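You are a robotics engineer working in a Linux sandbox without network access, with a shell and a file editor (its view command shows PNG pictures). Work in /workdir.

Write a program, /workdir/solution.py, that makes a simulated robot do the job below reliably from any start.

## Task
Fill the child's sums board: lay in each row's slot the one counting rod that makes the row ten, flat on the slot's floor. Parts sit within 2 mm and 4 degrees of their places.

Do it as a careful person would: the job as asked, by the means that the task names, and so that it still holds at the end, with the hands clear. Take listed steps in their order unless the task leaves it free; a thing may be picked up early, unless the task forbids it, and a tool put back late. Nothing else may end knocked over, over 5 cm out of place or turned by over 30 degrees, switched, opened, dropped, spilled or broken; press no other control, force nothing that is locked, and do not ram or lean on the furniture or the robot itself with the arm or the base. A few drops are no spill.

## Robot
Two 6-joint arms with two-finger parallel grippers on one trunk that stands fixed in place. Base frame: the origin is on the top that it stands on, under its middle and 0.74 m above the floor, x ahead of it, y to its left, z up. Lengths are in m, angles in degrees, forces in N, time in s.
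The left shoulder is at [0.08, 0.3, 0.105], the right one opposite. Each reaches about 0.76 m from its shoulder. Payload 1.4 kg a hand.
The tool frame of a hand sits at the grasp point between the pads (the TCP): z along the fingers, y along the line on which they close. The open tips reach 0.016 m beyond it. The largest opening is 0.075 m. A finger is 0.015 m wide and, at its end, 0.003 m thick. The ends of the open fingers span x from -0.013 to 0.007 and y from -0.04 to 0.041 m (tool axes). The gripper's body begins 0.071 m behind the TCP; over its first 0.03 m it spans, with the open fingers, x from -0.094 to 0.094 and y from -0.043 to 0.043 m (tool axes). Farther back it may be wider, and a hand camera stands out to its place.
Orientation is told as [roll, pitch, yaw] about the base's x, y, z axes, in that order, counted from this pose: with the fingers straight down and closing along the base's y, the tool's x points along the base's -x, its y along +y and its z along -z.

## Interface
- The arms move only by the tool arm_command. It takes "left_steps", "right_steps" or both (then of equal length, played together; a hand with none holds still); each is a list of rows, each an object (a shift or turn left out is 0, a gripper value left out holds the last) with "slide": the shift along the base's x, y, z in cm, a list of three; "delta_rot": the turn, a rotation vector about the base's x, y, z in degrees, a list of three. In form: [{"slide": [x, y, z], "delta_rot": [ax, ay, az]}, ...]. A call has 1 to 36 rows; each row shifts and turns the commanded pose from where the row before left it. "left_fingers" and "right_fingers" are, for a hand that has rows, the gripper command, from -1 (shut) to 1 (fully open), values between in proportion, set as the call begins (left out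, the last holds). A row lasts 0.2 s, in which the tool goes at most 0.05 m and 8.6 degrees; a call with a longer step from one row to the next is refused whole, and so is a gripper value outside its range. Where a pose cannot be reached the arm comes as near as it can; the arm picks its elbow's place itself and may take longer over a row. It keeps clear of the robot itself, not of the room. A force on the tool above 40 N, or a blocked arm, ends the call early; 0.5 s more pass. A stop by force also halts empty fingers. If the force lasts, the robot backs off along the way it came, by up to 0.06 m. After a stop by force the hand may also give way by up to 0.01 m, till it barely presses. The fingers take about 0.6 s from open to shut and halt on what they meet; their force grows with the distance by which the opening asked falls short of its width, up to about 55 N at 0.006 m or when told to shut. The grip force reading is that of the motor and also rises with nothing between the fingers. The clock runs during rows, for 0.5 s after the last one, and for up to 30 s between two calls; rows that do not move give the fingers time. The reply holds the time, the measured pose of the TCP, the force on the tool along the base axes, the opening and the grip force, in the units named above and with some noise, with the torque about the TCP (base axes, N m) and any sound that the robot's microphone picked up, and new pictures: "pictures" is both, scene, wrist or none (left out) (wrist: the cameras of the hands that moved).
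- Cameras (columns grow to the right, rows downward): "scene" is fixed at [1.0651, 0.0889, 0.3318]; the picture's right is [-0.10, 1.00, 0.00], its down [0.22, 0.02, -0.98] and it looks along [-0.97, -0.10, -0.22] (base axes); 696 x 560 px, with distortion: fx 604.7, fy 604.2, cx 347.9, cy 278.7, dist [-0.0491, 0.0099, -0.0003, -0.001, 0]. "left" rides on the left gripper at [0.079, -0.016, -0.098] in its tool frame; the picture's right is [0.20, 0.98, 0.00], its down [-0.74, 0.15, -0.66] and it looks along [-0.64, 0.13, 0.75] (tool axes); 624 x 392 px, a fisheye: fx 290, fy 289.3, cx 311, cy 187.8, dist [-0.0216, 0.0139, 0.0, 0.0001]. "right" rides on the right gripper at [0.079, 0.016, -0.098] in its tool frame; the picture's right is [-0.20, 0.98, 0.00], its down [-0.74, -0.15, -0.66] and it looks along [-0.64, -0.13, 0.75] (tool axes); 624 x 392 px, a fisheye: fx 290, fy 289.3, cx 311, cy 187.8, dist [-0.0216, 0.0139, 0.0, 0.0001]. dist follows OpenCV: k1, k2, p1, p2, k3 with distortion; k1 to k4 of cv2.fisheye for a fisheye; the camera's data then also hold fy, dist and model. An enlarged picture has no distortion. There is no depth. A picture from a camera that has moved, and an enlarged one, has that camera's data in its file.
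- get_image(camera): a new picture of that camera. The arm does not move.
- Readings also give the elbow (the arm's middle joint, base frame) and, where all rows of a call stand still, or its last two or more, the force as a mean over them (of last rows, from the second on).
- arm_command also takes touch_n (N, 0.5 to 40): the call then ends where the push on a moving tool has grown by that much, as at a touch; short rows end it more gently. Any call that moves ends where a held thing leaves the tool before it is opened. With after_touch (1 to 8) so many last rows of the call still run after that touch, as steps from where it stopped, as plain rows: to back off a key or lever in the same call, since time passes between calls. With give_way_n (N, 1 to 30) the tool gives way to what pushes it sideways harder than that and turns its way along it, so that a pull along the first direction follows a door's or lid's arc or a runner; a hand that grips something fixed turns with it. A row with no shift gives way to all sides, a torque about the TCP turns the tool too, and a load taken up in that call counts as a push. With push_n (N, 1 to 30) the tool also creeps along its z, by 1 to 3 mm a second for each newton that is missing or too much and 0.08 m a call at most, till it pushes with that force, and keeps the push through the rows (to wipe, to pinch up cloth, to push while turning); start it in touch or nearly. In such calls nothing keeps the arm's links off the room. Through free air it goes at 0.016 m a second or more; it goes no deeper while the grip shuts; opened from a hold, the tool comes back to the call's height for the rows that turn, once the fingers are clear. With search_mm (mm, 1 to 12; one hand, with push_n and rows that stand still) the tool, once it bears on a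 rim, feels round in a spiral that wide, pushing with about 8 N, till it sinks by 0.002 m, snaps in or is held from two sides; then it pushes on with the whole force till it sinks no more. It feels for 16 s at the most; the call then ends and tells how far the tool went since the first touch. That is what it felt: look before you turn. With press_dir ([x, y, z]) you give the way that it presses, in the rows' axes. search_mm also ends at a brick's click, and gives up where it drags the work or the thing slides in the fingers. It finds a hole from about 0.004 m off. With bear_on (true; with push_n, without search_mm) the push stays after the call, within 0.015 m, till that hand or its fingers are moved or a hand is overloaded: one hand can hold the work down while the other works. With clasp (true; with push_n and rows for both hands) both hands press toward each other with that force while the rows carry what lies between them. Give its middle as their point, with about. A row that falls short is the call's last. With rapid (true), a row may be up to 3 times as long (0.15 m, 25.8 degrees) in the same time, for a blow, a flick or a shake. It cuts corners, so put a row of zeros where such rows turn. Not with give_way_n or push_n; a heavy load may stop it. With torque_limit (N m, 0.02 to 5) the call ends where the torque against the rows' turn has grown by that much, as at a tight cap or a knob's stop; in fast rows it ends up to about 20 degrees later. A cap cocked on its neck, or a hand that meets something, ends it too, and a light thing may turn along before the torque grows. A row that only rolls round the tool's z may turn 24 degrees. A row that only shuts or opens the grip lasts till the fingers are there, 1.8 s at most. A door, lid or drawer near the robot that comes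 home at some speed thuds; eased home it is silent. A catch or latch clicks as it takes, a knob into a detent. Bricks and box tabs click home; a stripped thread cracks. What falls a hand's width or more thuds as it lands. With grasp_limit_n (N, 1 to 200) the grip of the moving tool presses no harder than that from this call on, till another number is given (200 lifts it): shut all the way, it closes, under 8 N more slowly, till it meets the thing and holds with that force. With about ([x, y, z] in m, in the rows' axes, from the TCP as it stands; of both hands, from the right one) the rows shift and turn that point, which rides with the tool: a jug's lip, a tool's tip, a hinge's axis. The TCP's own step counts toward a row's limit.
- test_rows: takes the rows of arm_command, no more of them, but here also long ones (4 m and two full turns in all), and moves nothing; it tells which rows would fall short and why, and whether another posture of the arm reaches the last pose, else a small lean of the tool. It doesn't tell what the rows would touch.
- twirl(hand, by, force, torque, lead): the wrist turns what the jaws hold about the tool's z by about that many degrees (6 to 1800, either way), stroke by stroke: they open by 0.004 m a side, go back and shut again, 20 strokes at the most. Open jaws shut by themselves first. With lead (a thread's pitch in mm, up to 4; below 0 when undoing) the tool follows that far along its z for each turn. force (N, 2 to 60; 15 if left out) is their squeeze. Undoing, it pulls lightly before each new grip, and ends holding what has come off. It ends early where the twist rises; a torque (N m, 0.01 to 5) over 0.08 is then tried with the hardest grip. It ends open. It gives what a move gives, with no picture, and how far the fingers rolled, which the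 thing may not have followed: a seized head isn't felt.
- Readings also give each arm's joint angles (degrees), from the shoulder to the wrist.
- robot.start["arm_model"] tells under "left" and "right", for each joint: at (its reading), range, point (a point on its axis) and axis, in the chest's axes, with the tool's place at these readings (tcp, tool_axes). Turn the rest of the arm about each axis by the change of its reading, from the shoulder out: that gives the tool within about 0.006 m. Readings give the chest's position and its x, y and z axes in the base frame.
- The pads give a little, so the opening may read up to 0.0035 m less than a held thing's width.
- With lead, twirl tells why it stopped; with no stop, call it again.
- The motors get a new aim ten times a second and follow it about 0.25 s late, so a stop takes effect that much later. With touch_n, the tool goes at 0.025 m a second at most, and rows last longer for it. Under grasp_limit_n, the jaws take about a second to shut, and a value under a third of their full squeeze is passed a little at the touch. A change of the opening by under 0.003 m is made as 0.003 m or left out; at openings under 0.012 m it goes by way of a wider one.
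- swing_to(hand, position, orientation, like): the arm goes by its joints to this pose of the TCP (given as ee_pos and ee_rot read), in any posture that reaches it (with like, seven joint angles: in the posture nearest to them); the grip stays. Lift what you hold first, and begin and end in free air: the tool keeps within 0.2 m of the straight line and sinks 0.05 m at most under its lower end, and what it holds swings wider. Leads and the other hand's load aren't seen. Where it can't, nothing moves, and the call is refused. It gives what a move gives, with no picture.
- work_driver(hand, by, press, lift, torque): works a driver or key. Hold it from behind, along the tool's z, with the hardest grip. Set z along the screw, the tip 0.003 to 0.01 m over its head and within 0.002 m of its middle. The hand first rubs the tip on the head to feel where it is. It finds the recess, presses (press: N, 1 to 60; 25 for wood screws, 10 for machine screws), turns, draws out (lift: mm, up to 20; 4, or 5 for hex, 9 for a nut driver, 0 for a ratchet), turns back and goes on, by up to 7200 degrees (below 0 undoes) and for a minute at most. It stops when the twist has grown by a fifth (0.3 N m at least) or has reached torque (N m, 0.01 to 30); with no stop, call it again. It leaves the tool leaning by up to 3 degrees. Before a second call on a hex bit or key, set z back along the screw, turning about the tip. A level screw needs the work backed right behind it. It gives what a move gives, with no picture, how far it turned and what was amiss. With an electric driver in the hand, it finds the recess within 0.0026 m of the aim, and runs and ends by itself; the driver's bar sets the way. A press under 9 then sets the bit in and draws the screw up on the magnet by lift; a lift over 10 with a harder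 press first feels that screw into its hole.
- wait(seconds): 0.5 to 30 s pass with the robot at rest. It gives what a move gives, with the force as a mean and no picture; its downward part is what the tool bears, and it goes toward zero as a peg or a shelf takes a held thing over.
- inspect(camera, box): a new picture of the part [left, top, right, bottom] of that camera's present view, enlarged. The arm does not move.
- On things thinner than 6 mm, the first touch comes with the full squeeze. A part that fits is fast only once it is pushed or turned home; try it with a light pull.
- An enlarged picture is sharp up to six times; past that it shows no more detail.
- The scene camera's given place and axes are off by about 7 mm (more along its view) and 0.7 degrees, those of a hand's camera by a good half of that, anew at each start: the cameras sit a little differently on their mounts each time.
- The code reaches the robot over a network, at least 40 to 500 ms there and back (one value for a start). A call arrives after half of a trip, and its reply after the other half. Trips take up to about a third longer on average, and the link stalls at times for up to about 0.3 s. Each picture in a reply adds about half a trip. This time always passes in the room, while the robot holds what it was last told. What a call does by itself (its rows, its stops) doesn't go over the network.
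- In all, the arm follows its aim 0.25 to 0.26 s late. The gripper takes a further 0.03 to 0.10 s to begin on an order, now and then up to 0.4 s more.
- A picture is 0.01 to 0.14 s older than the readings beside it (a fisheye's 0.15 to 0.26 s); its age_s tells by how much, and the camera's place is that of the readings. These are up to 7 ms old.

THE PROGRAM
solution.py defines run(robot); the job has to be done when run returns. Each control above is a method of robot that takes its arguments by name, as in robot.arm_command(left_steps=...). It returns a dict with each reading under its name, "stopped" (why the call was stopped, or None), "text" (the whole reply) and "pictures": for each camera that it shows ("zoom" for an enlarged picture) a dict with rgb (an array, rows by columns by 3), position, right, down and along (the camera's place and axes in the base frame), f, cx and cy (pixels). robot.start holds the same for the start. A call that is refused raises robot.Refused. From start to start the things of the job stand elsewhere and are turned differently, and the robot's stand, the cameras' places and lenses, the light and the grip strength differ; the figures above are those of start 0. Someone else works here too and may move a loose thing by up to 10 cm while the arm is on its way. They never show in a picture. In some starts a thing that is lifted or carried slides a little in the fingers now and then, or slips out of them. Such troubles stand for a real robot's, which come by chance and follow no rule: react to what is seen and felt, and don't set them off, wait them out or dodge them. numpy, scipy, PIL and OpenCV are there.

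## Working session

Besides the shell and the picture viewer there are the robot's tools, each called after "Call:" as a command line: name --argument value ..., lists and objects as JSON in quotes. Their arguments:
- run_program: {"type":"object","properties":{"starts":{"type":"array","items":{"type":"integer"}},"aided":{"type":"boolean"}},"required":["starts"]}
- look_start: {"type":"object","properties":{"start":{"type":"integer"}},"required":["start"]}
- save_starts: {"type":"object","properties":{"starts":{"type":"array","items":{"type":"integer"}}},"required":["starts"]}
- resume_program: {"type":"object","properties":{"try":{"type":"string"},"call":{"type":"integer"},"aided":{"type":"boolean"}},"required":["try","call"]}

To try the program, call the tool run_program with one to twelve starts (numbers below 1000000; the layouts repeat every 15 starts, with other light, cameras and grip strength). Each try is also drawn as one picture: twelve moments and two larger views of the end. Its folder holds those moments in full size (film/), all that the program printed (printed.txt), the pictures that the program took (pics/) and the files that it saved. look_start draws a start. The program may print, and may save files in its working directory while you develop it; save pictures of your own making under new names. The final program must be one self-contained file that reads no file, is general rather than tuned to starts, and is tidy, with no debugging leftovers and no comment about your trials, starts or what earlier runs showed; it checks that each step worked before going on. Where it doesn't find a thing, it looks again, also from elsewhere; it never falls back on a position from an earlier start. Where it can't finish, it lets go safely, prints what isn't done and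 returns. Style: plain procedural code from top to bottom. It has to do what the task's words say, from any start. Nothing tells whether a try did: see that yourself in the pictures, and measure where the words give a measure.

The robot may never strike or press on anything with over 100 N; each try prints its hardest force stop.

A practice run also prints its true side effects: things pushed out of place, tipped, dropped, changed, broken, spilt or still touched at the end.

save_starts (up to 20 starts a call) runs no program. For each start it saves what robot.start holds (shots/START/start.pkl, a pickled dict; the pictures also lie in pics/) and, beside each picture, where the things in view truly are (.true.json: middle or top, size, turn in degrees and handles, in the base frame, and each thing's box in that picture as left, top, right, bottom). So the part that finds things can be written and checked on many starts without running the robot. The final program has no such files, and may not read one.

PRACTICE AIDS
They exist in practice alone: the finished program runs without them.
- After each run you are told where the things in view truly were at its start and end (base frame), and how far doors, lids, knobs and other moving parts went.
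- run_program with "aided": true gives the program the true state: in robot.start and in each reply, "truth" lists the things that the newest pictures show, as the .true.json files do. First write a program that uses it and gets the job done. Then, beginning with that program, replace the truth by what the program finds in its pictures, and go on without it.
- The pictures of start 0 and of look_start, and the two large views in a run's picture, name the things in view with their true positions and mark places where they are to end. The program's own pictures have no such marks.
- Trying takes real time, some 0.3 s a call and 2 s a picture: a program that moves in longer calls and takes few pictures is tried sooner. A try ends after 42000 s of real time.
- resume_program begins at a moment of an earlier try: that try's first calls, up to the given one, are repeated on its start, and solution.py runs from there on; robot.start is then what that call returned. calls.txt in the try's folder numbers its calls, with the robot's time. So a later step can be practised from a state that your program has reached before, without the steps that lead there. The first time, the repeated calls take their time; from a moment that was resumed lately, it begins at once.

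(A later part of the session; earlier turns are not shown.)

```bash
cd /workdir && ls -la . src src_v1 && cat build.sh && wc -l src/*.py x_debug.py && cat src/a_head.py src/b_arm.py
```

```text
.:
total 1011772
drwxr-xr-x  9 agent agent      4096 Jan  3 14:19 .
drwxr-xr-x 22 root  root       4096 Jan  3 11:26 ..
-rw-r--r--  1 agent agent      2199 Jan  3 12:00 an2.py
-rw-r--r--  1 agent agent     30620 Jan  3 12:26 boardobs.pkl
-rwxr-xr-x  1 agent agent       163 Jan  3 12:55 build.sh
-rw-r--r--  1 agent agent 200569152 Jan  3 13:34 cap_008_start0.pkl
-rw-r--r--  1 agent agent 224188322 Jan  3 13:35 cap_008_start1.pkl
-rw-r--r--  1 agent agent      4045 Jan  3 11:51 fitboard.py
-rw-r--r--  1 agent agent      1275 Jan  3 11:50 geo.py
-rw-r--r--  1 agent agent      1183 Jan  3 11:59 kin.py
-rw-r--r--  1 agent agent      1131 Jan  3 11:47 lay.py
-rw-r--r--  1 agent agent       819 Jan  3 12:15 lib.py
-rw-r--r--  1 agent agent       450 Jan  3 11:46 mont.py
drwxr-xr-x  2 agent agent      4096 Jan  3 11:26 pics
-rw-r--r--  1 agent agent      1656 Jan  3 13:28 replay.py
drwxr-xr-x 17 agent agent      4096 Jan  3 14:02 runs
-rw-r--r--  1 agent agent       524 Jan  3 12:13 sheet.py
drwxr-xr-x 42 agent agent      4096 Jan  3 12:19 shots
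-rw-r--r--  1 agent agent       312 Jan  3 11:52 show.py
-rw-r--r--  1 agent agent     53647 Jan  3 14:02 solution.py
drwxr-xr-x  2 agent agent      4096 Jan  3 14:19 src
drwxr-xr-x  2 agent agent      4096 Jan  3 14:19 src_v1
drwxr-xr-x  3 agent agent      4096 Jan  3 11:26 start0
-rw-r--r--  1 agent agent       488 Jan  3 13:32 t_a.py
-rw-r--r--  1 agent agent       573 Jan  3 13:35 t_b.py
-rw-r--r--  1 agent agent      1515 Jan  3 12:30 t_back.py
-rw-r--r--  1 agent agent      1006 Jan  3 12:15 t_board.py
-rw-r--r--  1 agent agent       407 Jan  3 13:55 t_c.py
-rw-r--r--  1 agent agent      1292 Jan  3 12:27 t_cal.py
-rw-r--r--  1 agent agent      1079 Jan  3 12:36 t_col.py
-rw-r--r--  1 agent agent       699 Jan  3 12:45 t_col2.py
-rw-r--r--  1 agent agent       715 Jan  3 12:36 t_depth.py
-rw-r--r--  1 agent agent      1363 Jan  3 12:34 t_ekf.py
-rw-r--r--  1 agent agent       509 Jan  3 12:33 t_f4.py
-rw-r--r--  1 agent agent      2718 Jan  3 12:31 t_fing.py
-rw-r--r--  1 agent agent      1314 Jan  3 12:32 t_fing2.py
-rw-r--r--  1 agent agent      2084 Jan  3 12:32 t_fing3.py
-rw-r--r--  1 agent agent       379 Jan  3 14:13 t_fp.py
-rw-r--r--  1 agent agent      1768 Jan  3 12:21 t_geom.py
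-rw-r--r--  1 agent agent       411 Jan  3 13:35 t_h.py
-rw-r--r--  1 agent agent      1156 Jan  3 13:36 t_h2.py
-rw-r--r--  1 agent agent      1327 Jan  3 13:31 t_k.py
-rw-r--r--  1 agent agent      1555 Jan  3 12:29 t_lens.py
-rw-r--r--  1 agent agent       913 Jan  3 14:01 t_p.py
-rw-r--r--  1 agent agent      2720 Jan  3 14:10 t_p2.py
-rw-r--r--  1 agent agent      2830 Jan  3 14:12 t_p3.py
-rw-r--r--  1 agent agent       990 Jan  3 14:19 t_plan.py
-rw-r--r--  1 agent agent       660 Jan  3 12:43 t_r2.py
-rw-r--r--  1 agent agent      1182 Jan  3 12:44 t_r3.py
-rw-r--r--  1 agent agent       568 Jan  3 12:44 t_r4.py
-rw-r--r--  1 agent agent       616 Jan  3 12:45 t_r5.py
-rw-r--r--  1 agent agent      1261 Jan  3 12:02 t_reach.py
-rw-r--r--  1 agent agent       717 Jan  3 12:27 t_res.py
-rw-r--r--  1 agent agent       933 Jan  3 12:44 t_rods.py
-rw-r--r--  1 agent agent       871 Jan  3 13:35 t_rods2.py
-rw-r--r--  1 agent agent       686 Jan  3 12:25 t_top.py
-rw-r--r--  1 agent agent       595 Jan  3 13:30 t_tr.py
-rw-r--r--  1 agent agent       210 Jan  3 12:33 t_v.py
-rw-r--r--  1 agent agent       411 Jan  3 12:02 truth.py
drwxr-xr-x  2 agent agent      4096 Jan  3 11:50 v
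-rw-r--r--  1 agent agent 610950578 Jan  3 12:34 views.pkl
-rw-r--r--  1 agent agent      1917 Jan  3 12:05 x_collect.py
-rw-r--r--  1 agent agent      3743 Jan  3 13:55 x_debug.py
-rw-r--r--  1 agent agent      2619 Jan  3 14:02 x_probe.py

src:
total 96
drwxr-xr-x 2 agent agent  4096 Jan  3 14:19 .
drwxr-xr-x 9 agent agent  4096 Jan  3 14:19 ..
-rw-r--r-- 1 agent agent  5319 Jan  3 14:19 a_head.py
-rw-r--r-- 1 agent agent  9295 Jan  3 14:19 b_arm.py
-rw-r--r-- 1 agent agent 10260 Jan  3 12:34 c1_view.py
-rw-r--r-- 1 agent agent  9536 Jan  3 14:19 c2_board.py
-rw-r--r-- 1 agent agent  9933 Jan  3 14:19 c3_rods.py
-rw-r--r-- 1 agent agent  4895 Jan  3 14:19 d1_room.py
-rw-r--r-- 1 agent agent  8690 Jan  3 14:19 d2_plan.py
-rw-r--r-- 1 agent agent  3989 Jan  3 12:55 e_find.py
-rw-r--r-- 1 agent agent  6288 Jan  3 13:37 f_job.py

src_v1:
total 76
drwxr-xr-x 2 agent agent  4096 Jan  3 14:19 .
drwxr-xr-x 9 agent agent  4096 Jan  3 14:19 ..
-rw-r--r-- 1 agent agent  3722 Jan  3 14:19 a_head.py
-rw-r--r-- 1 agent agent  8691 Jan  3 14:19 b_arm.py
-rw-r--r-- 1 agent agent 10260 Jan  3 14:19 c1_view.py
-rw-r--r-- 1 agent agent  9587 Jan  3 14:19 c2_board.py
-rw-r--r-- 1 agent agent  7823 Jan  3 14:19 c3_rods.py
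-rw-r--r-- 1 agent agent  6956 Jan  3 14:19 d_plan.py
-rw-r--r-- 1 agent agent  3989 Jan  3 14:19 e_find.py
-rw-r--r-- 1 agent agent  6288 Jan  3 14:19 f_job.py
#!/bin/bash
cd /workdir; cat src/*.py > solution.py
[ "$1" = final ] || cat x_debug.py >> solution.py
python -c "import ast;ast.parse(open('solution.py').read())"
  136 src/a_head.py
  221 src/b_arm.py
  204 src/c1_view.py
  189 src/c2_board.py
  188 src/c3_rods.py
  106 src/d1_room.py
  153 src/d2_plan.py
   93 src/e_find.py
  143 src/f_job.py
   57 x_debug.py
 1490 total
"""Fill the sums board: lay the counting rod of length 10 - n in the slot of row n."""
from itertools import product
from types import SimpleNamespace as Record

import cv2
import numpy as np
from scipy import ndimage
from scipy.optimize import least_squares
from scipy.spatial.transform import Rotation

# The job's things, in metres. The board's frame lies on the table under its middle, with x along
# the rows toward "=10". A rod's frame lies at its middle, with x along it.
UNIT = 0.018
ROW_PITCH = 0.030
BOARD_HALF = (0.124, 0.160)
BOARD_TOP = 0.016
SLOT_FLOOR = 0.009
SLOT_END = 0.084
SLOT_PLAY = 0.0004
FIRST_SQUARE = -0.0875
SQUARE_HALF = 0.0072
SQUARE_TOP = BOARD_TOP + 0.0006
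WORK_HALF_WIDTH = 0.40
WORK_FRONT = -0.21
NAMES = dict(enumerate("red orange yellow green teal blue purple pink brown white".split(), 1))
TINTS = {1: (0.75, -0.03), 2: (0.57, -0.68), 3: (0.17, -1.05), 4: (-0.6, -0.55), 5: (-0.78, 0.03),
         6: (-0.42, 0.52), 7: (0.32, 0.6), 8: (0.43, 0.16), 9: (0.32, -0.24), 10: (0.02, -0.02)}
OTHER_TINTS = [(0.16, -0.29), (0.24, -0.36), (-0.12, 0.15)]

# The robot.
JOINTS = [0, 1, 3, 4, 5, 6]
DEAD_BAND = np.array([0.42, 0.9, 0.6, 0.8, 0.5, 0.55])
BACKLASH = np.array([0.22, 0.1, 0.1, 0.1, 0.1, 0.1])
STIFFNESS = np.radians([80, 80, 80, 10, 10, 10])
FULL_OPENING = 0.075
TIP_REACH = 0.016
PICK_OPENING = 0.032
TIGHT_OPENING = 0.026
MAX_REACH = 0.055
PITCHES = (0, -8, 8, -16, 16, -24, 24)
ROLLS = (0, -8, 8, -16, 16, -24, 24)
HOVER = 0.045
PARK = np.array([0.0, -15, 55, 85, 90, 0])
LOOK = np.array([0.0, -10, 95, 85, 90, 0])
BASE_HALF = np.array([0.035, 0.1, 0.07])
HAND_BALLS = np.array([(x, side * y, z, radius) for side in (-1, 1) for x, y, z, radius in (
    (0, 0.018, 0.012, 0.007), (-0.02, 0.022, -0.03, 0.015), (0.09, 0.02, -0.09, 0.008), (0, 0.03, -0.06, 0.014),
    (-0.04, 0.03, -0.061, 0.015), (-0.079, 0.029, -0.062, 0.017), (-0.026, 0, -0.077, 0.043), (-0.044, 0, -0.135, 0.034))])
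FINGER_PARTS = [[(x, y, z) for xs, thick, z in part for x in xs for y in (0, thick)] for part in (
    (((-0.0075, 0.006), 0.0025, 0.016), ((-0.026, 0.006), 0.0062, -0.009)),
    (((-0.026, 0.006), 0.0062, -0.009), ((-0.052, 0.006), 0.022, -0.044), ((-0.094, 0.006), 0.024, -0.062)))]
FINGER_LINES = (((-0.0105, 0.0003, 0.012), (-0.0353, 0.0003, -0.022), (1, 0, 0)),
                ((0.006, 0.0028, 0.014), (0.006, 0.0052, 0.0), (0, -1, 0)),
                ((0.006, 0.0065, -0.010), (0.006, 0.0129, -0.026), (0, -1, 0)),
                ((0.005, 0.0003, 0.016), (-0.003, 0.0003, 0.016), (0, 0, -1)))
GRIPPER_BODY = [(x, y, z) for x in (-0.094, 0.002) for y in (-0.046, 0.046) for z in (-0.062, -0.1)]
DOWN = np.diag([-1.0, 1.0, -1.0])

# The way into a slot, led by the rod's lowest corner. Each station has that corner's place from the
# slot's top corner (mm toward the end wall, toward the side wall, up), the shares of the full roll
# and pitch, the force along those same axes (N), and where it acts (1 at the end, 0 at the middle).
INSERTION = [((-4, -6, -6), 1, 1, (0, 0, 0), 1),     # dip the corner into the slot
             ((-4, -6, -3), 1, 1, (0, 0, -5), 1),
             ((1, -6, -3), 1, 1, (4.5, 0, -5), 1),   # slide to the end wall
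             ((1, -6, -3), 1, 0, (3, 0, -6), 0),     # lower the other end
             ((0, 1, -5), 1, 0, (1, 4, -5), 0),      # slide to the side wall
             ((0, 0, -7), 0, 0, (0, 2, -8), 0),      # roll flat onto the floor
             ((0, 0, -9), 0, 0, (0, 0, 0), 0)]


# ---------------------------------------------------------------- poses

def pose(turn=(0, 0, 0), shift=(0, 0, 0)):
    """A 4 x 4 pose from a rotation (matrix, or vector in degrees) and a shift."""
    m = np.eye(4)
    turn = np.asarray(turn, float)
    m[:3, :3] = turn if turn.ndim == 2 else cv2.Rodrigues(np.radians(turn))[0]
    m[:3, 3] = shift
    return m


def inverse(m):
    return pose(m[:3, :3].T, -m[:3, :3].T @ m[:3, 3])


def apply(m, points):
    return np.asarray(points, float) @ m[:3, :3].T + m[:3, 3]


def turn_of(m):
    """The rotation vector of a pose, in degrees."""
    return Rotation.from_matrix(m[:3, :3]).as_rotvec(degrees=True)


def heading(vector):
    return np.degrees(np.arctan2(vector[1], vector[0]))


def wrap(angle, period=360.0):
    return (angle + period / 2) % period - period / 2


def flat_pose(x, y, yaw, z=0.0):
    return pose((0, 0, yaw), (x, y, z))


def blend(a, b, share):
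    """The pose that lies this share of the way from a to b."""
    turn = pose(turn_of(b @ inverse(a)) * share)[:3, :3]
    return pose(turn @ a[:3, :3], a[:3, 3] + share * (b[:3, 3] - a[:3, 3]))


def turned_about(turn, point):
    return pose(turn, point) @ pose(shift=-np.asarray(point, float))


def six_numbers(m):
    return np.r_[turn_of(m), m[:3, 3]]


def raised(m, height):
    return pose(shift=(0, 0, height)) @ m


def box_distance(box, half, points):
    """Distance of points from a box with this pose and these half sizes; below zero inside it."""
    beyond = np.abs(apply(inverse(box), points)) - half
    return np.linalg.norm(np.maximum(beyond, 0), axis=-1) + np.minimum(beyond.max(-1), 0)


def segment_distance(start, end, points):
    way = np.subtract(end, start)
    shares = np.clip((points - start) @ way / (way @ way), 0, 1)
    return np.linalg.norm(points - start - shares[:, None] * way, axis=1)


# ---------------------------------------------------------------- the arms' geometry

def make_arm(robot, name, errors):
    """An arm's geometry and state. Its errors are six joint offsets, the sag of three joints, the
    tilt and shift of its stand, and the turn of its camera about the fingertips."""
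    model = robot.start["arm_model"][name]
    chest = np.array(robot.start["chest position"])
    axes = np.array(model["axis"], float)[JOINTS]
    tool_axes = Rotation.from_matrix(np.array(model["tool_axes"]).T).as_matrix()
    arm = Record(robot=robot, name=name,
                 at=np.array(model["at"])[JOINTS], limits=np.array(model["range"])[JOINTS],
                 points=np.array(model["point"])[JOINTS] + chest,
                 axes=axes / np.linalg.norm(axes, axis=1)[:, None],
                 tool=pose(tool_axes, np.array(model["tcp"]) + chest),
                 errors=errors, lag=np.outer((-1, 1), DEAD_BAND + BACKLASH), push=np.zeros(6),
                 q=np.array(robot.start[name + "_joint angles"])[JOINTS], finger_fits=[])
    arm.base, arm.parked_joints = arm.points[0, :2], chain(arm, PARK)[2]
    arm.mount = inverse(read_pose(arm, robot.start)) @ camera_pose(robot.start["pictures"][name])
    take_readings(arm, robot.start)
    arm.command = read_pose(arm, robot.start)
    arm.goal = arm.q.copy()
    return arm


def chain(arm, q):
    """The tool's pose, and each joint's axis and place, at the joint angles q."""
    m = np.eye(4)
    axes, points = np.zeros((6, 3)), np.zeros((6, 3))
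    for j in range(6):
        axes[j], points[j] = m[:3, :3] @ arm.axes[j], apply(m, arm.points[j])
        step = pose(arm.axes[j] * (q[j] - arm.at[j]))
        step[:3, 3] = arm.points[j] - step[:3, :3] @ arm.points[j]
        m = m @ step
    return m @ arm.tool, axes, points


def jacobian(tool, axes, points):
    """Metres and radians of the tool for each radian of the joints."""
    return np.vstack([np.cross(axes, tool[:3, 3] - points).T, axes.T])


def bend(arm, q):
    """By how much the true joint angles exceed the read ones: fixed offsets and sag."""
    tool, axes, points = chain(arm, q)
    hand = apply(tool, (-0.04, 0, -0.14))
    return arm.errors[:6] - np.r_[0, arm.errors[6:9], 0, 0] * np.cross(axes, hand - points)[:, 2]


def stand_pose(arm):
    return pose((*arm.errors[9:11], 0), arm.errors[11:14])


def true_tool(arm, q):
    return stand_pose(arm) @ chain(arm, q + bend(arm, q))[0]


def true_mount(arm):
    return turned_about(arm.errors[14:17], (0, 0, TIP_REACH)) @ arm.mount


def solve(arm, target, q=None):
    """Joint readings that truly put the tool at the target, or None where there are none."""
    if q is None:
        q = arm.at + np.array([0, -5, 20, -15, 0, 0])
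        wrist = apply(target, (-0.044, 0, -0.15))
        swing = wrap(heading(wrist[:2] - arm.base) - heading(arm.points[3, :2] - arm.base))
        q[0] += swing * arm.axes[0, 2]
        q[5] += wrap(heading(target[:3, 0]) - heading(arm.tool[:3, 0]) - swing) * arm.axes[5, 2]
    q, target = q + bend(arm, q), inverse(stand_pose(arm)) @ target
    for _ in range(40):
        tool, axes, points = chain(arm, q)
        miss = np.r_[target[:3, 3] - tool[:3, 3], np.radians(turn_of(target @ inverse(tool)))]
        if np.abs(miss).max() < 1e-5:
            return q - bend(arm, q - bend(arm, q))
        step = np.degrees(np.linalg.lstsq(jacobian(tool, axes, points), miss, rcond=1e-4)[0])
        q = q + step * min(1.0, 20 / np.abs(step).max())
    return None


def joint_margin(arm, q):
    return min((q - arm.limits[:, 0]).min(), (arm.limits[:, 1] - q).min())


# ---------------------------------------------------------------- moving

def read_pose(arm, reply):
    turn = Rotation.from_euler("xyz", reply[arm.name + "_ee_rot"], degrees=True).as_matrix()
    return pose(turn @ DOWN, reply[arm.name + "_ee_pos"])


def take_readings(arm, reply):
    """Note the opening and the joint angles behind their backlash, sharpened by the finer reading
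    of the tool's place."""
    q = np.array(reply[arm.name + "_joint angles"])[JOINTS]
    tool, axes, points = chain(arm, q)
    lever = np.radians(jacobian(tool, axes, points)[:3])
    miss = np.array(reply[arm.name + "_ee_pos"]) - tool[:3, 3]
    q = q + lever.T @ np.linalg.solve(lever @ lever.T + 1e-5 * np.eye(3), miss)
    arm.q = np.clip(arm.q, q - BACKLASH, q + BACKLASH)
    arm.opening = reply[arm.name + "_opening"]


def rows_along(arm, poses):
    rows, last = [], arm.command
    for m in poses:
        rows.append({"slide": (100 * (m[:3, 3] - last[:3, 3])).tolist(),
                     "delta_rot": turn_of(m @ inverse(last)).tolist()})
        last = m
    return rows


def settle(arm, reply):
    """After a stop the commanded pose is unknown: set it to where the arm has got to."""
    name = arm.name
    arm.command = read_pose(arm, reply)
    try:
        take_readings(arm, arm.robot.swing_to(
            hand=name, position=list(reply[name + "_ee_pos"]), orientation=list(reply[name + "_ee_rot"]),
            like=list(reply[name + "_joint angles"])))
    except arm.robot.Refused:
        pass
    arm.goal, arm.push = arm.q.copy(), np.zeros(6)
    reply["pictures"] = {}


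def play(arm, path, opening=None, picture=False):
    """Run through a list of joint angles, one a row, leading each joint by its friction's lag.

    Returns the reply; its "stopped" tells if the arm did not get through.
    """
    poses, last = [], arm.goal
    for q in path + path[-1:] * picture:
        arm.push = np.clip(arm.push + (q - last) / 0.12, -1, 1)
        lead = arm.lag.mean(0) + arm.push * (arm.lag[1] - arm.lag[0]) / 2
        poses.append(chain(arm, np.clip(q + lead, arm.limits[:, 0] + 1.5, arm.limits[:, 1] - 1.5))[0])
        last = q
    for first in range(0, len(poses), 36):
        part = poses[first:first + 36]
        call = {arm.name + "_steps": rows_along(arm, part)}
        if opening is not None:
            call[arm.name + "_fingers"] = 2 * opening / FULL_OPENING - 1
        if picture and first + 36 >= len(poses):
            call["pictures"] = "wrist"
        reply = arm.robot.arm_command(**call)
        take_readings(arm, reply)
        arm.command, arm.goal = part[-1], last
        if reply["stopped"] or "short" in reply["text"]:
            reply["stopped"] = reply["stopped"] or "fell short"
            settle(arm, reply)
            break
    return reply


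def eased(count):
    """Shares of the way for a move of so many rows that starts and ends gently."""
    return 0.5 - 0.5 * np.cos(np.pi * np.arange(1, count + 1) / count)


def rows_needed(a, b, speed):
    """How many rows an eased move between two poses takes, at so many metres a row."""
    return 1.6 * max(np.linalg.norm(b[:3, 3] - a[:3, 3]) / speed,
                     np.linalg.norm(turn_of(b @ inverse(a))) / min(6.0, 400 * speed))


def swing_path(arm, start, end):
    """Joint angles from start to end, evenly in each joint."""
    stations = [chain(arm, start + s * (end - start))[0] for s in np.linspace(0, 1, 9)]
    count = 8 * max(rows_needed(a, b, 0.035) for a, b in zip(stations, stations[1:]))
    return [start + s * (end - start) for s in eased(max(3, int(np.ceil(count))))]


def line_path(arm, start, target, speed, least=3):
    """Joint angles that take the tool straight from the joint angles start to a true pose."""
    origin, path = true_tool(arm, start), [start]
    for share in eased(int(np.ceil(max(least, rows_needed(origin, target, speed))))):
        q = solve(arm, blend(origin, target, share), path[-1])
        if q is None:
            break
        path.append(q)
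    return path[1:] or path


def swing(arm, stations, opening=None, picture=False):
    """Go through free air by way of these joint angles."""
    arm.goal = arm.q.copy()
    path = [q for start, end in zip([arm.q] + stations, stations) for q in swing_path(arm, start, end)]
    return play(arm, path, opening, picture)


def glide(arm, target, speed=0.008, opening=None, picture=False):
    """Go straight through free air to a true pose, and learn the joints' lag from what is left."""
    start = arm.goal = arm.q.copy()
    reply = play(arm, line_path(arm, start, target, speed), opening, picture)
    for j in np.flatnonzero(np.abs(arm.goal - start) > 0.7):
        side = int(arm.goal[j] > start[j])
        arm.lag[side, j] += 0.4 * np.clip(arm.goal[j] - arm.q[j], -0.4, 0.4)
    return reply


def winding(arm, q, force, point):
    """How far the soft joints must be led past q for a point of the tool to exert a force."""
    tool, axes, points = chain(arm, q)
    return np.cross(axes, apply(tool, point) - points) @ force / STIFFNESS


def bear(arm, stations):
    """Go through stations in touch with the work: each a true pose, a force and its point."""
    arm.goal = arm.q.copy()
    start, before, path = arm.q, np.zeros(6), []
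    for target, force, point in stations:
        after = winding(arm, start, force, point)
        way = line_path(arm, start, target, 0.004, max(3, np.abs(after - before).max()))
        path += [q + before + share * (after - before) for q, share in zip(way, eased(len(way)))]
        start, before = way[-1], after
    return play(arm, path)


def set_fingers(arm, opening):
    return play(arm, [arm.goal] * 3, opening)
```

```bash
cd /workdir && cat src/c1_view.py src/c2_board.py
```

```text
# ---------------------------------------------------------------- pictures

def project(lens, points):
    """Pixels of points that are given in a camera's axes."""
    x, y, z = np.moveaxis(np.asarray(points, float), -1, 0)
    radius = np.maximum(np.hypot(x, y), 1e-12)
    k = lens["dist"]
    if lens["model"] == "fisheye":
        angle = np.arctan2(radius, z)
        scale = angle * np.polyval([k[3], k[2], k[1], k[0], 1], angle ** 2) / radius
    else:
        slope = np.minimum(radius / np.maximum(z, 1e-6), 1.5)
        scale = slope * np.polyval([k[4], k[1], k[0], 1], slope ** 2) / radius
    return np.stack([lens["f"] * x * scale + lens["cx"], lens["fy"] * y * scale + lens["cy"]], -1)


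def rays(lens, pixels):
    """Directions of pixels in a camera's axes."""
    flat = (np.asarray(pixels, float) - (lens["cx"], lens["cy"])) / (lens["f"], lens["fy"])
    radius = np.maximum(np.linalg.norm(flat, axis=-1, keepdims=True), 1e-9)
    angles = np.linspace(0, 1.5 if lens["model"] == "fisheye" else 0.9, 200)
    table = project(lens, np.c_[np.sin(angles), 0 * angles, np.cos(angles)])[:, 0]
    angle = np.interp(radius, (table - lens["cx"]) / lens["f"], angles)
    return np.concatenate([flat / radius * np.sin(angle), np.cos(angle)], -1)


def on_plane(view, pixels, height):
    """Where the rays of pixels meet a level plane."""
    direction = rays(view.lens, pixels) @ view.camera[:3, :3].T
    return view.camera[:3, 3] + direction * (height - view.camera[2, 3]) / np.minimum(direction[..., 2:], -1e-3)


def camera_pose(picture):
    axes = np.array([picture["right"], picture["down"], picture["along"]]).T
    return pose(Rotation.from_matrix(axes).as_matrix(), picture["position"])


def chroma(rgb):
    """Red and blue against green, as logarithms: a colour apart from its brightness."""
    logs = np.log(np.maximum(rgb, 0) + 6)
    return np.stack([logs[..., 0] - logs[..., 1], logs[..., 2] - logs[..., 1]], -1)


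def without_cast(rgb):
    """The picture with its commonest near-grey colour made grey."""
    sample = cv2.resize(rgb, None, fx=0.25, fy=0.25, interpolation=cv2.INTER_AREA).reshape(-1, 3)
    tints = chroma(sample[(sample.min(1) > 35) & (sample.max(1) < 245)])
    cast = np.zeros(2)
    for spread in (0.3, 0.2, 0.12):
        near = tints[np.linalg.norm(tints - cast, axis=1) < spread]
        if len(near) > 50:
            cast = np.median(near, axis=0)
    return (rgb * np.exp([-cast[0], 0, -cast[1]])).astype(np.float32)


def hand_mask(lens, mount, opening):
    """The pixels of a hand's camera that its own fingers and gripper cover."""
    mask = np.zeros(lens["rgb"].shape[:2], np.uint8)
    parts = [[(x, side * (opening / 2 + y), z) for x, y, z in part] for side in (-1, 1) for part in FINGER_PARTS]
    for part in parts + [GRIPPER_BODY]:
        corners = apply(inverse(mount), part)
        shares = np.linspace(0, 1, 5)[:, None, None, None]
        dense = (corners[:, None] * shares + corners[None] * (1 - shares)).reshape(-1, 3)
        cv2.fillConvexPoly(mask, cv2.convexHull(np.round(project(lens, dense)).astype(np.int32)), 1)
    return cv2.dilate(mask, np.ones((5, 5), np.uint8)) > 0


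def make_view(picture, arm=None):
    """A picture with its lens, the best guess of its camera's pose and the pixels that show the room."""
    rgb = without_cast(picture["rgb"])
    rows, columns = np.indices(rgb.shape[:2])
    clear = np.hypot(columns - picture["cx"], rows - picture["cy"]) < (
        295 if picture["model"] == "fisheye" else np.inf)
    clear[:2], clear[-2:], clear[:, :2], clear[:, -2:] = False, False, False, False
    view = Record(rgb=rgb, lens=picture, arm=arm, clear=clear, camera=camera_pose(picture))
    if arm is not None:
        view.q = arm.q.copy()
        view.camera = true_tool(arm, arm.q) @ true_mount(arm)
        view.clear &= ~hand_mask(picture, true_mount(arm), arm.opening)
    return view


def sample(image, pixels):
    """The picture's values at an array of rows by columns of pixel places."""
    pixels = pixels.astype(np.float32)
    return cv2.remap(image, pixels[..., 0], pixels[..., 1], cv2.INTER_LINEAR)


def is_clear(view, pixels):
    height, width = view.clear.shape
    place = np.round(pixels).astype(int)
    return view.clear[place[..., 1].clip(0, height - 1), place[..., 0].clip(0, width - 1)]


def hidden_by(boxes, eye, points):
    """Which points lie behind one of the boxes (pose and half sizes), as seen from the eye."""
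    hidden = np.zeros(len(points), bool)
    for box, half in boxes:
        start = apply(inverse(box), eye)
        way = apply(inverse(box), points) - start + 1e-12
        near, far = (-half - start) / way, (half - start) / way
        enter, leave = np.minimum(near, far).max(1), np.maximum(near, far).min(1)
        hidden |= (enter < leave) & (enter < 0.995) & (leave > 0)
    return hidden


def top_view(view, frame, half, step):
    """The picture redrawn on the frame's xy plane, rows along y, and which of its cells are seen."""
    x, y = np.meshgrid(np.arange(-half[0], half[0] + step / 2, step), np.arange(-half[1], half[1] + step / 2, step))
    pixels = project(view.lens, apply(inverse(view.camera) @ frame, np.stack([x, y, 0 * x], -1)))
    return sample(cv2.GaussianBlur(view.rgb, (0, 0), 0.8), pixels), is_clear(view, pixels)


# ---------------------------------------------------------------- fitting edges

def edge_points(start, end, inward, spacing, inset=0.0015):
    """Points along an edge, each as place, direction of the edge and direction to its inner side."""
    start, end = np.array(start, float), np.array(end, float)
    length = np.linalg.norm(end - start)
    along = (end - start) / length
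    return [np.r_[start + along * s, along, inward]
            for s in np.linspace(inset, length - inset, max(3, int(length / spacing)))]


def find_edges(view, thing, edges, span, contrast):
    """Search across each edge point of a thing for the strongest step of the expected kind.

    `contrast` turns the colours outside and inside of each place into a score. Returns the pixels
    found, the edges' normals in the picture, the scores, and which points could be seen at all.
    """
    seen_from = inverse(view.camera) @ thing
    middle, ahead, inner = (project(view.lens, apply(seen_from, edges[:, :3] + 1e-4 * way))
                            for way in (0, edges[:, 3:6], edges[:, 6:9]))
    normal = (ahead - middle)[:, ::-1] * (1, -1)
    normal /= np.linalg.norm(normal, axis=1, keepdims=True) + 1e-12
    pixels_per_metre = ((inner - middle) * normal).sum(1) / 1e-4
    normal *= np.sign(pixels_per_metre)[:, None]
    distance = np.linalg.norm(apply(seen_from, edges[:, :3]), axis=1)
    reach = np.clip(span * view.lens["f"] / distance, 2, 24)
    offsets = np.arange(-np.ceil(reach.max()) - 2, np.ceil(reach.max()) + 2.1, 0.5)
    places = middle[:, None] + normal[:, None] * offsets[None, :, None]
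    sideways = normal[:, None, ::-1] * (0.7, -0.7)
    profile = (sample(view.rgb, places + sideways) + sample(view.rgb, places - sideways)) / 2
    outside, inside = (profile[:, :-8] + profile[:, 1:-7]) / 2, (profile[:, 8:] + profile[:, 7:-1]) / 2
    clear = is_clear(view, places)
    offsets = offsets[4:-4]
    score = contrast(outside, inside) * (clear[:, :-8] & clear[:, 8:]) * (np.abs(offsets) <= reach[:, None])
    index = np.arange(len(edges))
    best = np.argmax(score * (1 - 0.3 * (offsets / reach[:, None]) ** 2), axis=1)

    # The edge's fine place is the middle of the colour change around the best step.
    change = (inside - outside)[index, best]
    window = best[:, None] + np.arange(9)
    slope = np.maximum(np.diff((profile[index[:, None], window] * change[:, None]).sum(2), axis=1), 0) ** 2
    shift = offsets[best] + (slope * (np.arange(8) - 3.5) * 0.5).sum(1) / (slope.sum(1) + 1e-9)
    visible = is_clear(view, middle - 2 * normal) & is_clear(view, middle + 2 * normal)
    return middle + normal * shift[:, None], normal, score[index, best], visible


def fit_pose(view, thing, points, pixels, normals, prior, spread, tolerance):
    """The thing's pose that brings its edge points onto the pixels, each point's miss, and the
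    pose's covariance. `spread` tells how far it may lie from the prior, in degrees and metres along
    its own axes."""
    to_camera = inverse(view.camera) @ prior

    def misses(x):
        moved = to_camera @ pose(x[:3], x[3:])
        return ((project(view.lens, apply(moved, points)) - pixels) * normals).sum(1)

    x = six_numbers(inverse(prior) @ thing)
    steps = np.diag([0.01] * 3 + [1e-5] * 3)
    for _ in range(5):
        miss = misses(x)
        slopes = np.array([(misses(x + step) - miss) / step.sum() for step in steps]).T
        scale = max(tolerance, 1.5 * np.median(np.abs(miss)))
        weight = 1 / (1 + (miss / scale) ** 2) ** 2 / (3 * scale) ** 2
        matrix = slopes.T * weight @ slopes + np.diag(1 / np.square(spread))
        x = x - np.linalg.solve(matrix, slopes.T * weight @ miss + x / np.square(spread))
    return prior @ pose(x[:3], x[3:]), misses(x), np.linalg.inv(matrix)


def fit_fingers(arm, picture):
    """Correct the camera's place on the hand by where the picture shows the fully open fingers."""
    view = make_view(picture)
    view.camera = arm.mount
    edges = np.array([point for side in (-1, 1) for a, b, inward in FINGER_LINES for point in edge_points(
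        *[(x, side * (arm.opening / 2 + y), z) for x, y, z in (a, b)], np.multiply(inward, (1, side, 1)), 0.0015, 0)])

    def contrast(outside, inside):
        return np.log((outside.mean(-1) + 10) / (inside.mean(-1) + 10)) * (np.ptp(inside, axis=-1) < 30)

    hand = np.eye(4)
    for span in (0.008, 0.005, 0.003, 0.002, 0.001):
        pixels, normals, score, _ = find_edges(view, hand, edges, span, contrast)
        good = score > 0.2
        if good.mean() < 0.6:
            return
        hand, miss, _ = fit_pose(view, hand, edges[good, :3], pixels[good], normals[good], np.eye(4),
                                 [0.1] * 3 + [0.004] * 3, max(0.5, 500 * span))
    if (np.abs(miss) < 0.7).sum() > 0.68 * len(edges):
        arm.finger_fits.append(apply(inverse(hand), arm.mount[:3, 3]))
        arm.mount = pose(arm.mount[:3, :3], np.median(arm.finger_fits, axis=0))


# ---------------------------------------------------------------- seeing the board

def board_edges():
    """Edge points of the board. Their last figure is a slot's size, 0 for a square, -1 for the rim."""
    def frame(x0, x1, y0, y1, z, kind, spacing):
        sides = (((x0, y0), (x1, y0), (0, 1)), ((x0, y1), (x1, y1), (0, -1)),
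                 ((x0, y0), (x0, y1), (1, 0)), ((x1, y0), (x1, y1), (-1, 0)))
        return [np.r_[point, kind] for a, b, inward in sides
                for point in edge_points(a + (z,), b + (z,), inward + (0,), spacing, 0.003)]

    edges = frame(-BOARD_HALF[0], BOARD_HALF[0], -BOARD_HALF[1], BOARD_HALF[1], BOARD_TOP, -1, 0.006)
    for size in NAMES:
        y, half = (5.5 - size) * ROW_PITCH, UNIT / 2 + SLOT_PLAY
        edges += frame(SLOT_END - size * UNIT - SLOT_PLAY, SLOT_END + SLOT_PLAY, y - half, y + half, BOARD_TOP, size, 0.004)
        for x in FIRST_SQUARE + np.arange(10 - size) * UNIT:
            edges += frame(x - SQUARE_HALF, x + SQUARE_HALF, y - SQUARE_HALF, y + SQUARE_HALF, SQUARE_TOP, 0, 0.005)
    return np.array(edges)


BOARD_EDGES = board_edges()


def warmth(rgb):
    """How far a colour lies toward wood's (about 0.7) and from the squares' blue (about -0.5)."""
    return np.log((np.maximum(rgb[..., 0], 0) + 6) / (np.maximum(rgb[..., 2], 0) + 6))


def fit_board(view, board, rods, spans):
    """Fit the board, tilt and height included, to its edges. Returns its pose and covariance, the
    share of the visible edge points that agree with it, and a score; or None."""
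    prior, eye = board, view.camera[:3, 3]
    places = apply(board, BOARD_EDGES[:, :3])
    sight = apply(inverse(board), eye) - BOARD_EDGES[:, :3]
    distance = np.linalg.norm(sight, axis=1)
    usable = (is_clear(view, project(view.lens, apply(inverse(view.camera), places))) & (sight[:, 2] > 0.22 * distance)
              & ~hidden_by([(rod, rod_half(k) + 0.002) for k, rod in rods.items()], eye, places)
              & ((BOARD_EDGES[:, 9] >= 0) | ((sight * BOARD_EDGES[:, 6:9]).sum(1) > 0)))
    # The narrow gaps between the squares of a row show only from near by.
    gap = 0.0034 * view.lens["f"] / distance * np.hypot(sight[:, 1], sight[:, 2]) / distance
    usable &= (BOARD_EDGES[:, 9] != 0) | (np.abs(BOARD_EDGES[:, 4]) < 0.5) | (gap > 2.5)
    edges = BOARD_EDGES[usable]
    kind = edges[:, 9:10]

    def contrast(outside, inside):
        out, inn = warmth(outside), warmth(inside)
        darker = np.log((outside[..., 1] + 6) / (inside[..., 1] + 6))
        square = (out - inn) * (out > 0.1) * (inn < 0.1) * (inside[..., 2] > 0.9 * outside[..., 2])
        return np.where(kind == 0, square, np.where(kind > 0, 1.5 * darker * (out > 0.35) * (inn > 0.3),
                                                    1.2 * (inn - out) * (inn > 0.35) * (out < 0.35)))

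    if len(edges) < 80:
        return None
    for span in spans:
        pixels, normals, score, visible = find_edges(view, board, edges, span, contrast)
        good = visible & (score > 0.3)
        if good.sum() < 60:
            return None
        board, miss, doubt = fit_pose(view, board, edges[good, :3], pixels[good], normals[good], prior,
                                      [5, 5, 5, 0.03, 0.03, 0.03], max(0.5, 500 * span))
    good[good] = np.abs(miss) < 0.8
    weight = np.where(np.abs(edges[:, 4]) > 0.5, 3.0, 1.0) * visible
    share = weight[good].sum() / weight.sum()
    return Record(pose=board, doubt=doubt, share=share, score=share ** 2 * weight[good].sum())


def board_pattern(x, y):
    """The board's warmth and its slots' darkness at places in its frame."""
    size = np.clip(np.round(5.5 - y / ROW_PITCH), 1, 10)
    across = np.abs(y - (5.5 - size) * ROW_PITCH)
    in_row = (x < SLOT_END) & (x > SLOT_END - 10 * UNIT)
    slot = in_row & (across < UNIT / 2) & (x > SLOT_END - size * UNIT)
    square = in_row & ~slot & (across < SQUARE_HALF) & (np.abs(wrap(x - FIRST_SQUARE, UNIT)) < SQUARE_HALF)
    wood = (np.abs(x) < BOARD_HALF[0]) & (np.abs(y) < BOARD_HALF[1])
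    return np.dstack([0.7 * wood - 1.1 * square, 0.7 * slot]).astype(np.float32)


def board_candidates(view, around, reach, angles, count):
    """Poses near a given one at which the board's pattern matches the picture best."""
    step, half = 0.004, 0.224
    rgb, seen = top_view(view, raised(around, BOARD_TOP), (half + reach, half + reach), step)
    warm = np.clip(warmth(rgb), -0.5, 0.7)
    bright = np.log(rgb[..., 1] + 6)
    dark = np.clip(ndimage.grey_closing(bright, size=(7, 7)) - bright, 0, 0.7) * (warm > 0.35)
    shown = (np.dstack([warm, dark]) * seen[..., None]).astype(np.float32)
    x, y = np.meshgrid(*[np.arange(-half, half + step / 2, step)] * 2)
    found = []
    for angle in angles:
        c, s = np.cos(np.radians(angle)), np.sin(np.radians(angle))
        u, v = c * x + s * y, c * y - s * x
        inside = ((np.abs(u) < BOARD_HALF[0] + 0.012) & (np.abs(v) < BOARD_HALF[1] + 0.012)).astype(np.float32)
        pattern = cv2.GaussianBlur(board_pattern(u, v), (0, 0), 0.8)
        score = (2 * cv2.matchTemplate(shown, pattern, cv2.TM_CCORR)
                 - 0.7 * cv2.matchTemplate(seen.astype(np.float32), (pattern ** 2).sum(2), cv2.TM_CCORR)
                 - 0.3 * cv2.matchTemplate((shown ** 2).sum(2), inside, cv2.TM_CCORR))
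        for row, column in np.argwhere((score == ndimage.maximum_filter(score, 5)) & (score > 0.8 * score.max())):
            found.append((score[row, column], column * step - reach, row * step - reach, angle))
    chosen = []
    for _, x, y, angle in sorted(found, reverse=True):
        if len(chosen) < count and all(np.hypot(x - a, y - b) > 0.012 or abs(angle - c) > 8 for a, b, c in chosen):
            chosen.append((x, y, angle))
    return [around @ flat_pose(*place) for place in chosen]


def see_board(view, expected, rods, search):
    """The fit of the board to this picture, or None. Without an expected pose it is sought all over
    the table, and with `search` also near that pose."""
    spans = (0.005, 0.003, 0.002, 0.001)
    if expected is None:
        guesses = board_candidates(view, flat_pose(0.28, 0, 0), 0.44, range(0, 360, 5), 5)
    else:
        guesses = [expected] + (board_candidates(view, expected, 0.12, range(-32, 33, 4), 5) if search else [])
    fits = [fit_board(view, guess, rods, (0.007,) * search + spans) for guess in guesses]
    return max((fit for fit in fits if fit and fit.share > 0.62), key=lambda fit: fit.score, default=None)


# ---------------------------------------------------------------- calibrating on the board

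ARM_SPREAD = [2, 2, 1.5, 2.5, 2, 2.5, 3, 4, 5, 0.5, 0.5, 0.003, 0.003, 0.002, 0.4, 0.4, 0.4]
BOARD_SPREAD = [0.1, 0.1, 30]


def calibrate(job, view, fit):
    """One step of an iterated Kalman filter over both arms' errors and the board's place.

    Returns False, and changes nothing, where the picture does not agree with what is known.
    """
    seen = inverse(view.camera) @ fit.pose
    first = 17 * job.arms.index(view.arm)
    before = job.state.copy()

    def miss():
        camera = true_tool(view.arm, view.q) @ true_mount(view.arm)
        return six_numbers(inverse(flat_pose(*job.state[34:])) @ camera @ seen)

    for _ in range(3):
        now, slopes = miss(), np.zeros((6, 37))
        for i in [*range(first, first + 17), 34, 35, 36]:
            job.state[i] += 1e-4
            slopes[:, i] = (miss() - now) / 1e-4
            job.state[i] -= 1e-4
        joints = slopes[:, first:first + 6]
        noise = fit.doubt + 0.1 ** 2 * joints @ joints.T + np.diag(np.square([0.1] * 3 + [0.0004] * 3))
        expected = slopes @ job.doubt @ slopes.T + noise
        surprise = slopes @ (job.state - before) - now
        gain = job.doubt @ slopes.T @ np.linalg.inv(expected)
        job.state[:] = before + gain @ surprise
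    if surprise @ np.linalg.solve(expected, surprise) > 60:
        job.state[:] = before
        return False
    job.doubt -= gain @ expected @ gain.T
    job.board = flat_pose(*job.state[34:])
    moved = true_tool(view.arm, view.q) @ true_mount(view.arm) @ inverse(view.camera)
    view.camera, fit.pose = moved @ view.camera, moved @ fit.pose
    return True


def forget_board(job, guess):
    """Start the board's place anew from a rough pose."""
    job.state[34:] = guess[0, 3], guess[1, 3], heading(guess[:3, 0])
    job.doubt[34:], job.doubt[:, 34:] = 0, 0
    job.doubt[34:, 34:] = np.diag(np.square(BOARD_SPREAD))
    job.board = flat_pose(*job.state[34:])


def make_job(robot):
    state = np.zeros(37)
    arms = [make_arm(robot, "left", state[:17]), make_arm(robot, "right", state[17:34])]
    for arm in arms:
        arm.errors[6:11] = 1.0, 0.0, 9.0, 0.0, -0.6
        fit_fingers(arm, robot.start["pictures"][arm.name])
        arm.open_view = make_view(robot.start["pictures"][arm.name], arm)
    return Record(robot=robot, arms=arms, state=state, doubt=np.diag(np.square(ARM_SPREAD * 2 + BOARD_SPREAD)),
                  board=None, rods={}, done=set(), failed_grips=[], empty_places=[])


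def board_in(job, view, rods, needed):
    """The board's pose as this picture shows it, or None. If it is needed and is not where it was,
    it is sought near by."""
    for search in (False, True)[:1 + needed]:
        fit = see_board(view, job.board, rods, search)
        if fit and calibrate(job, view, fit):
            return fit.pose
    if needed and fit and fit.score > 250:
        forget_board(job, fit.pose)
        if calibrate(job, view, fit):
            return fit.pose
    return None
```

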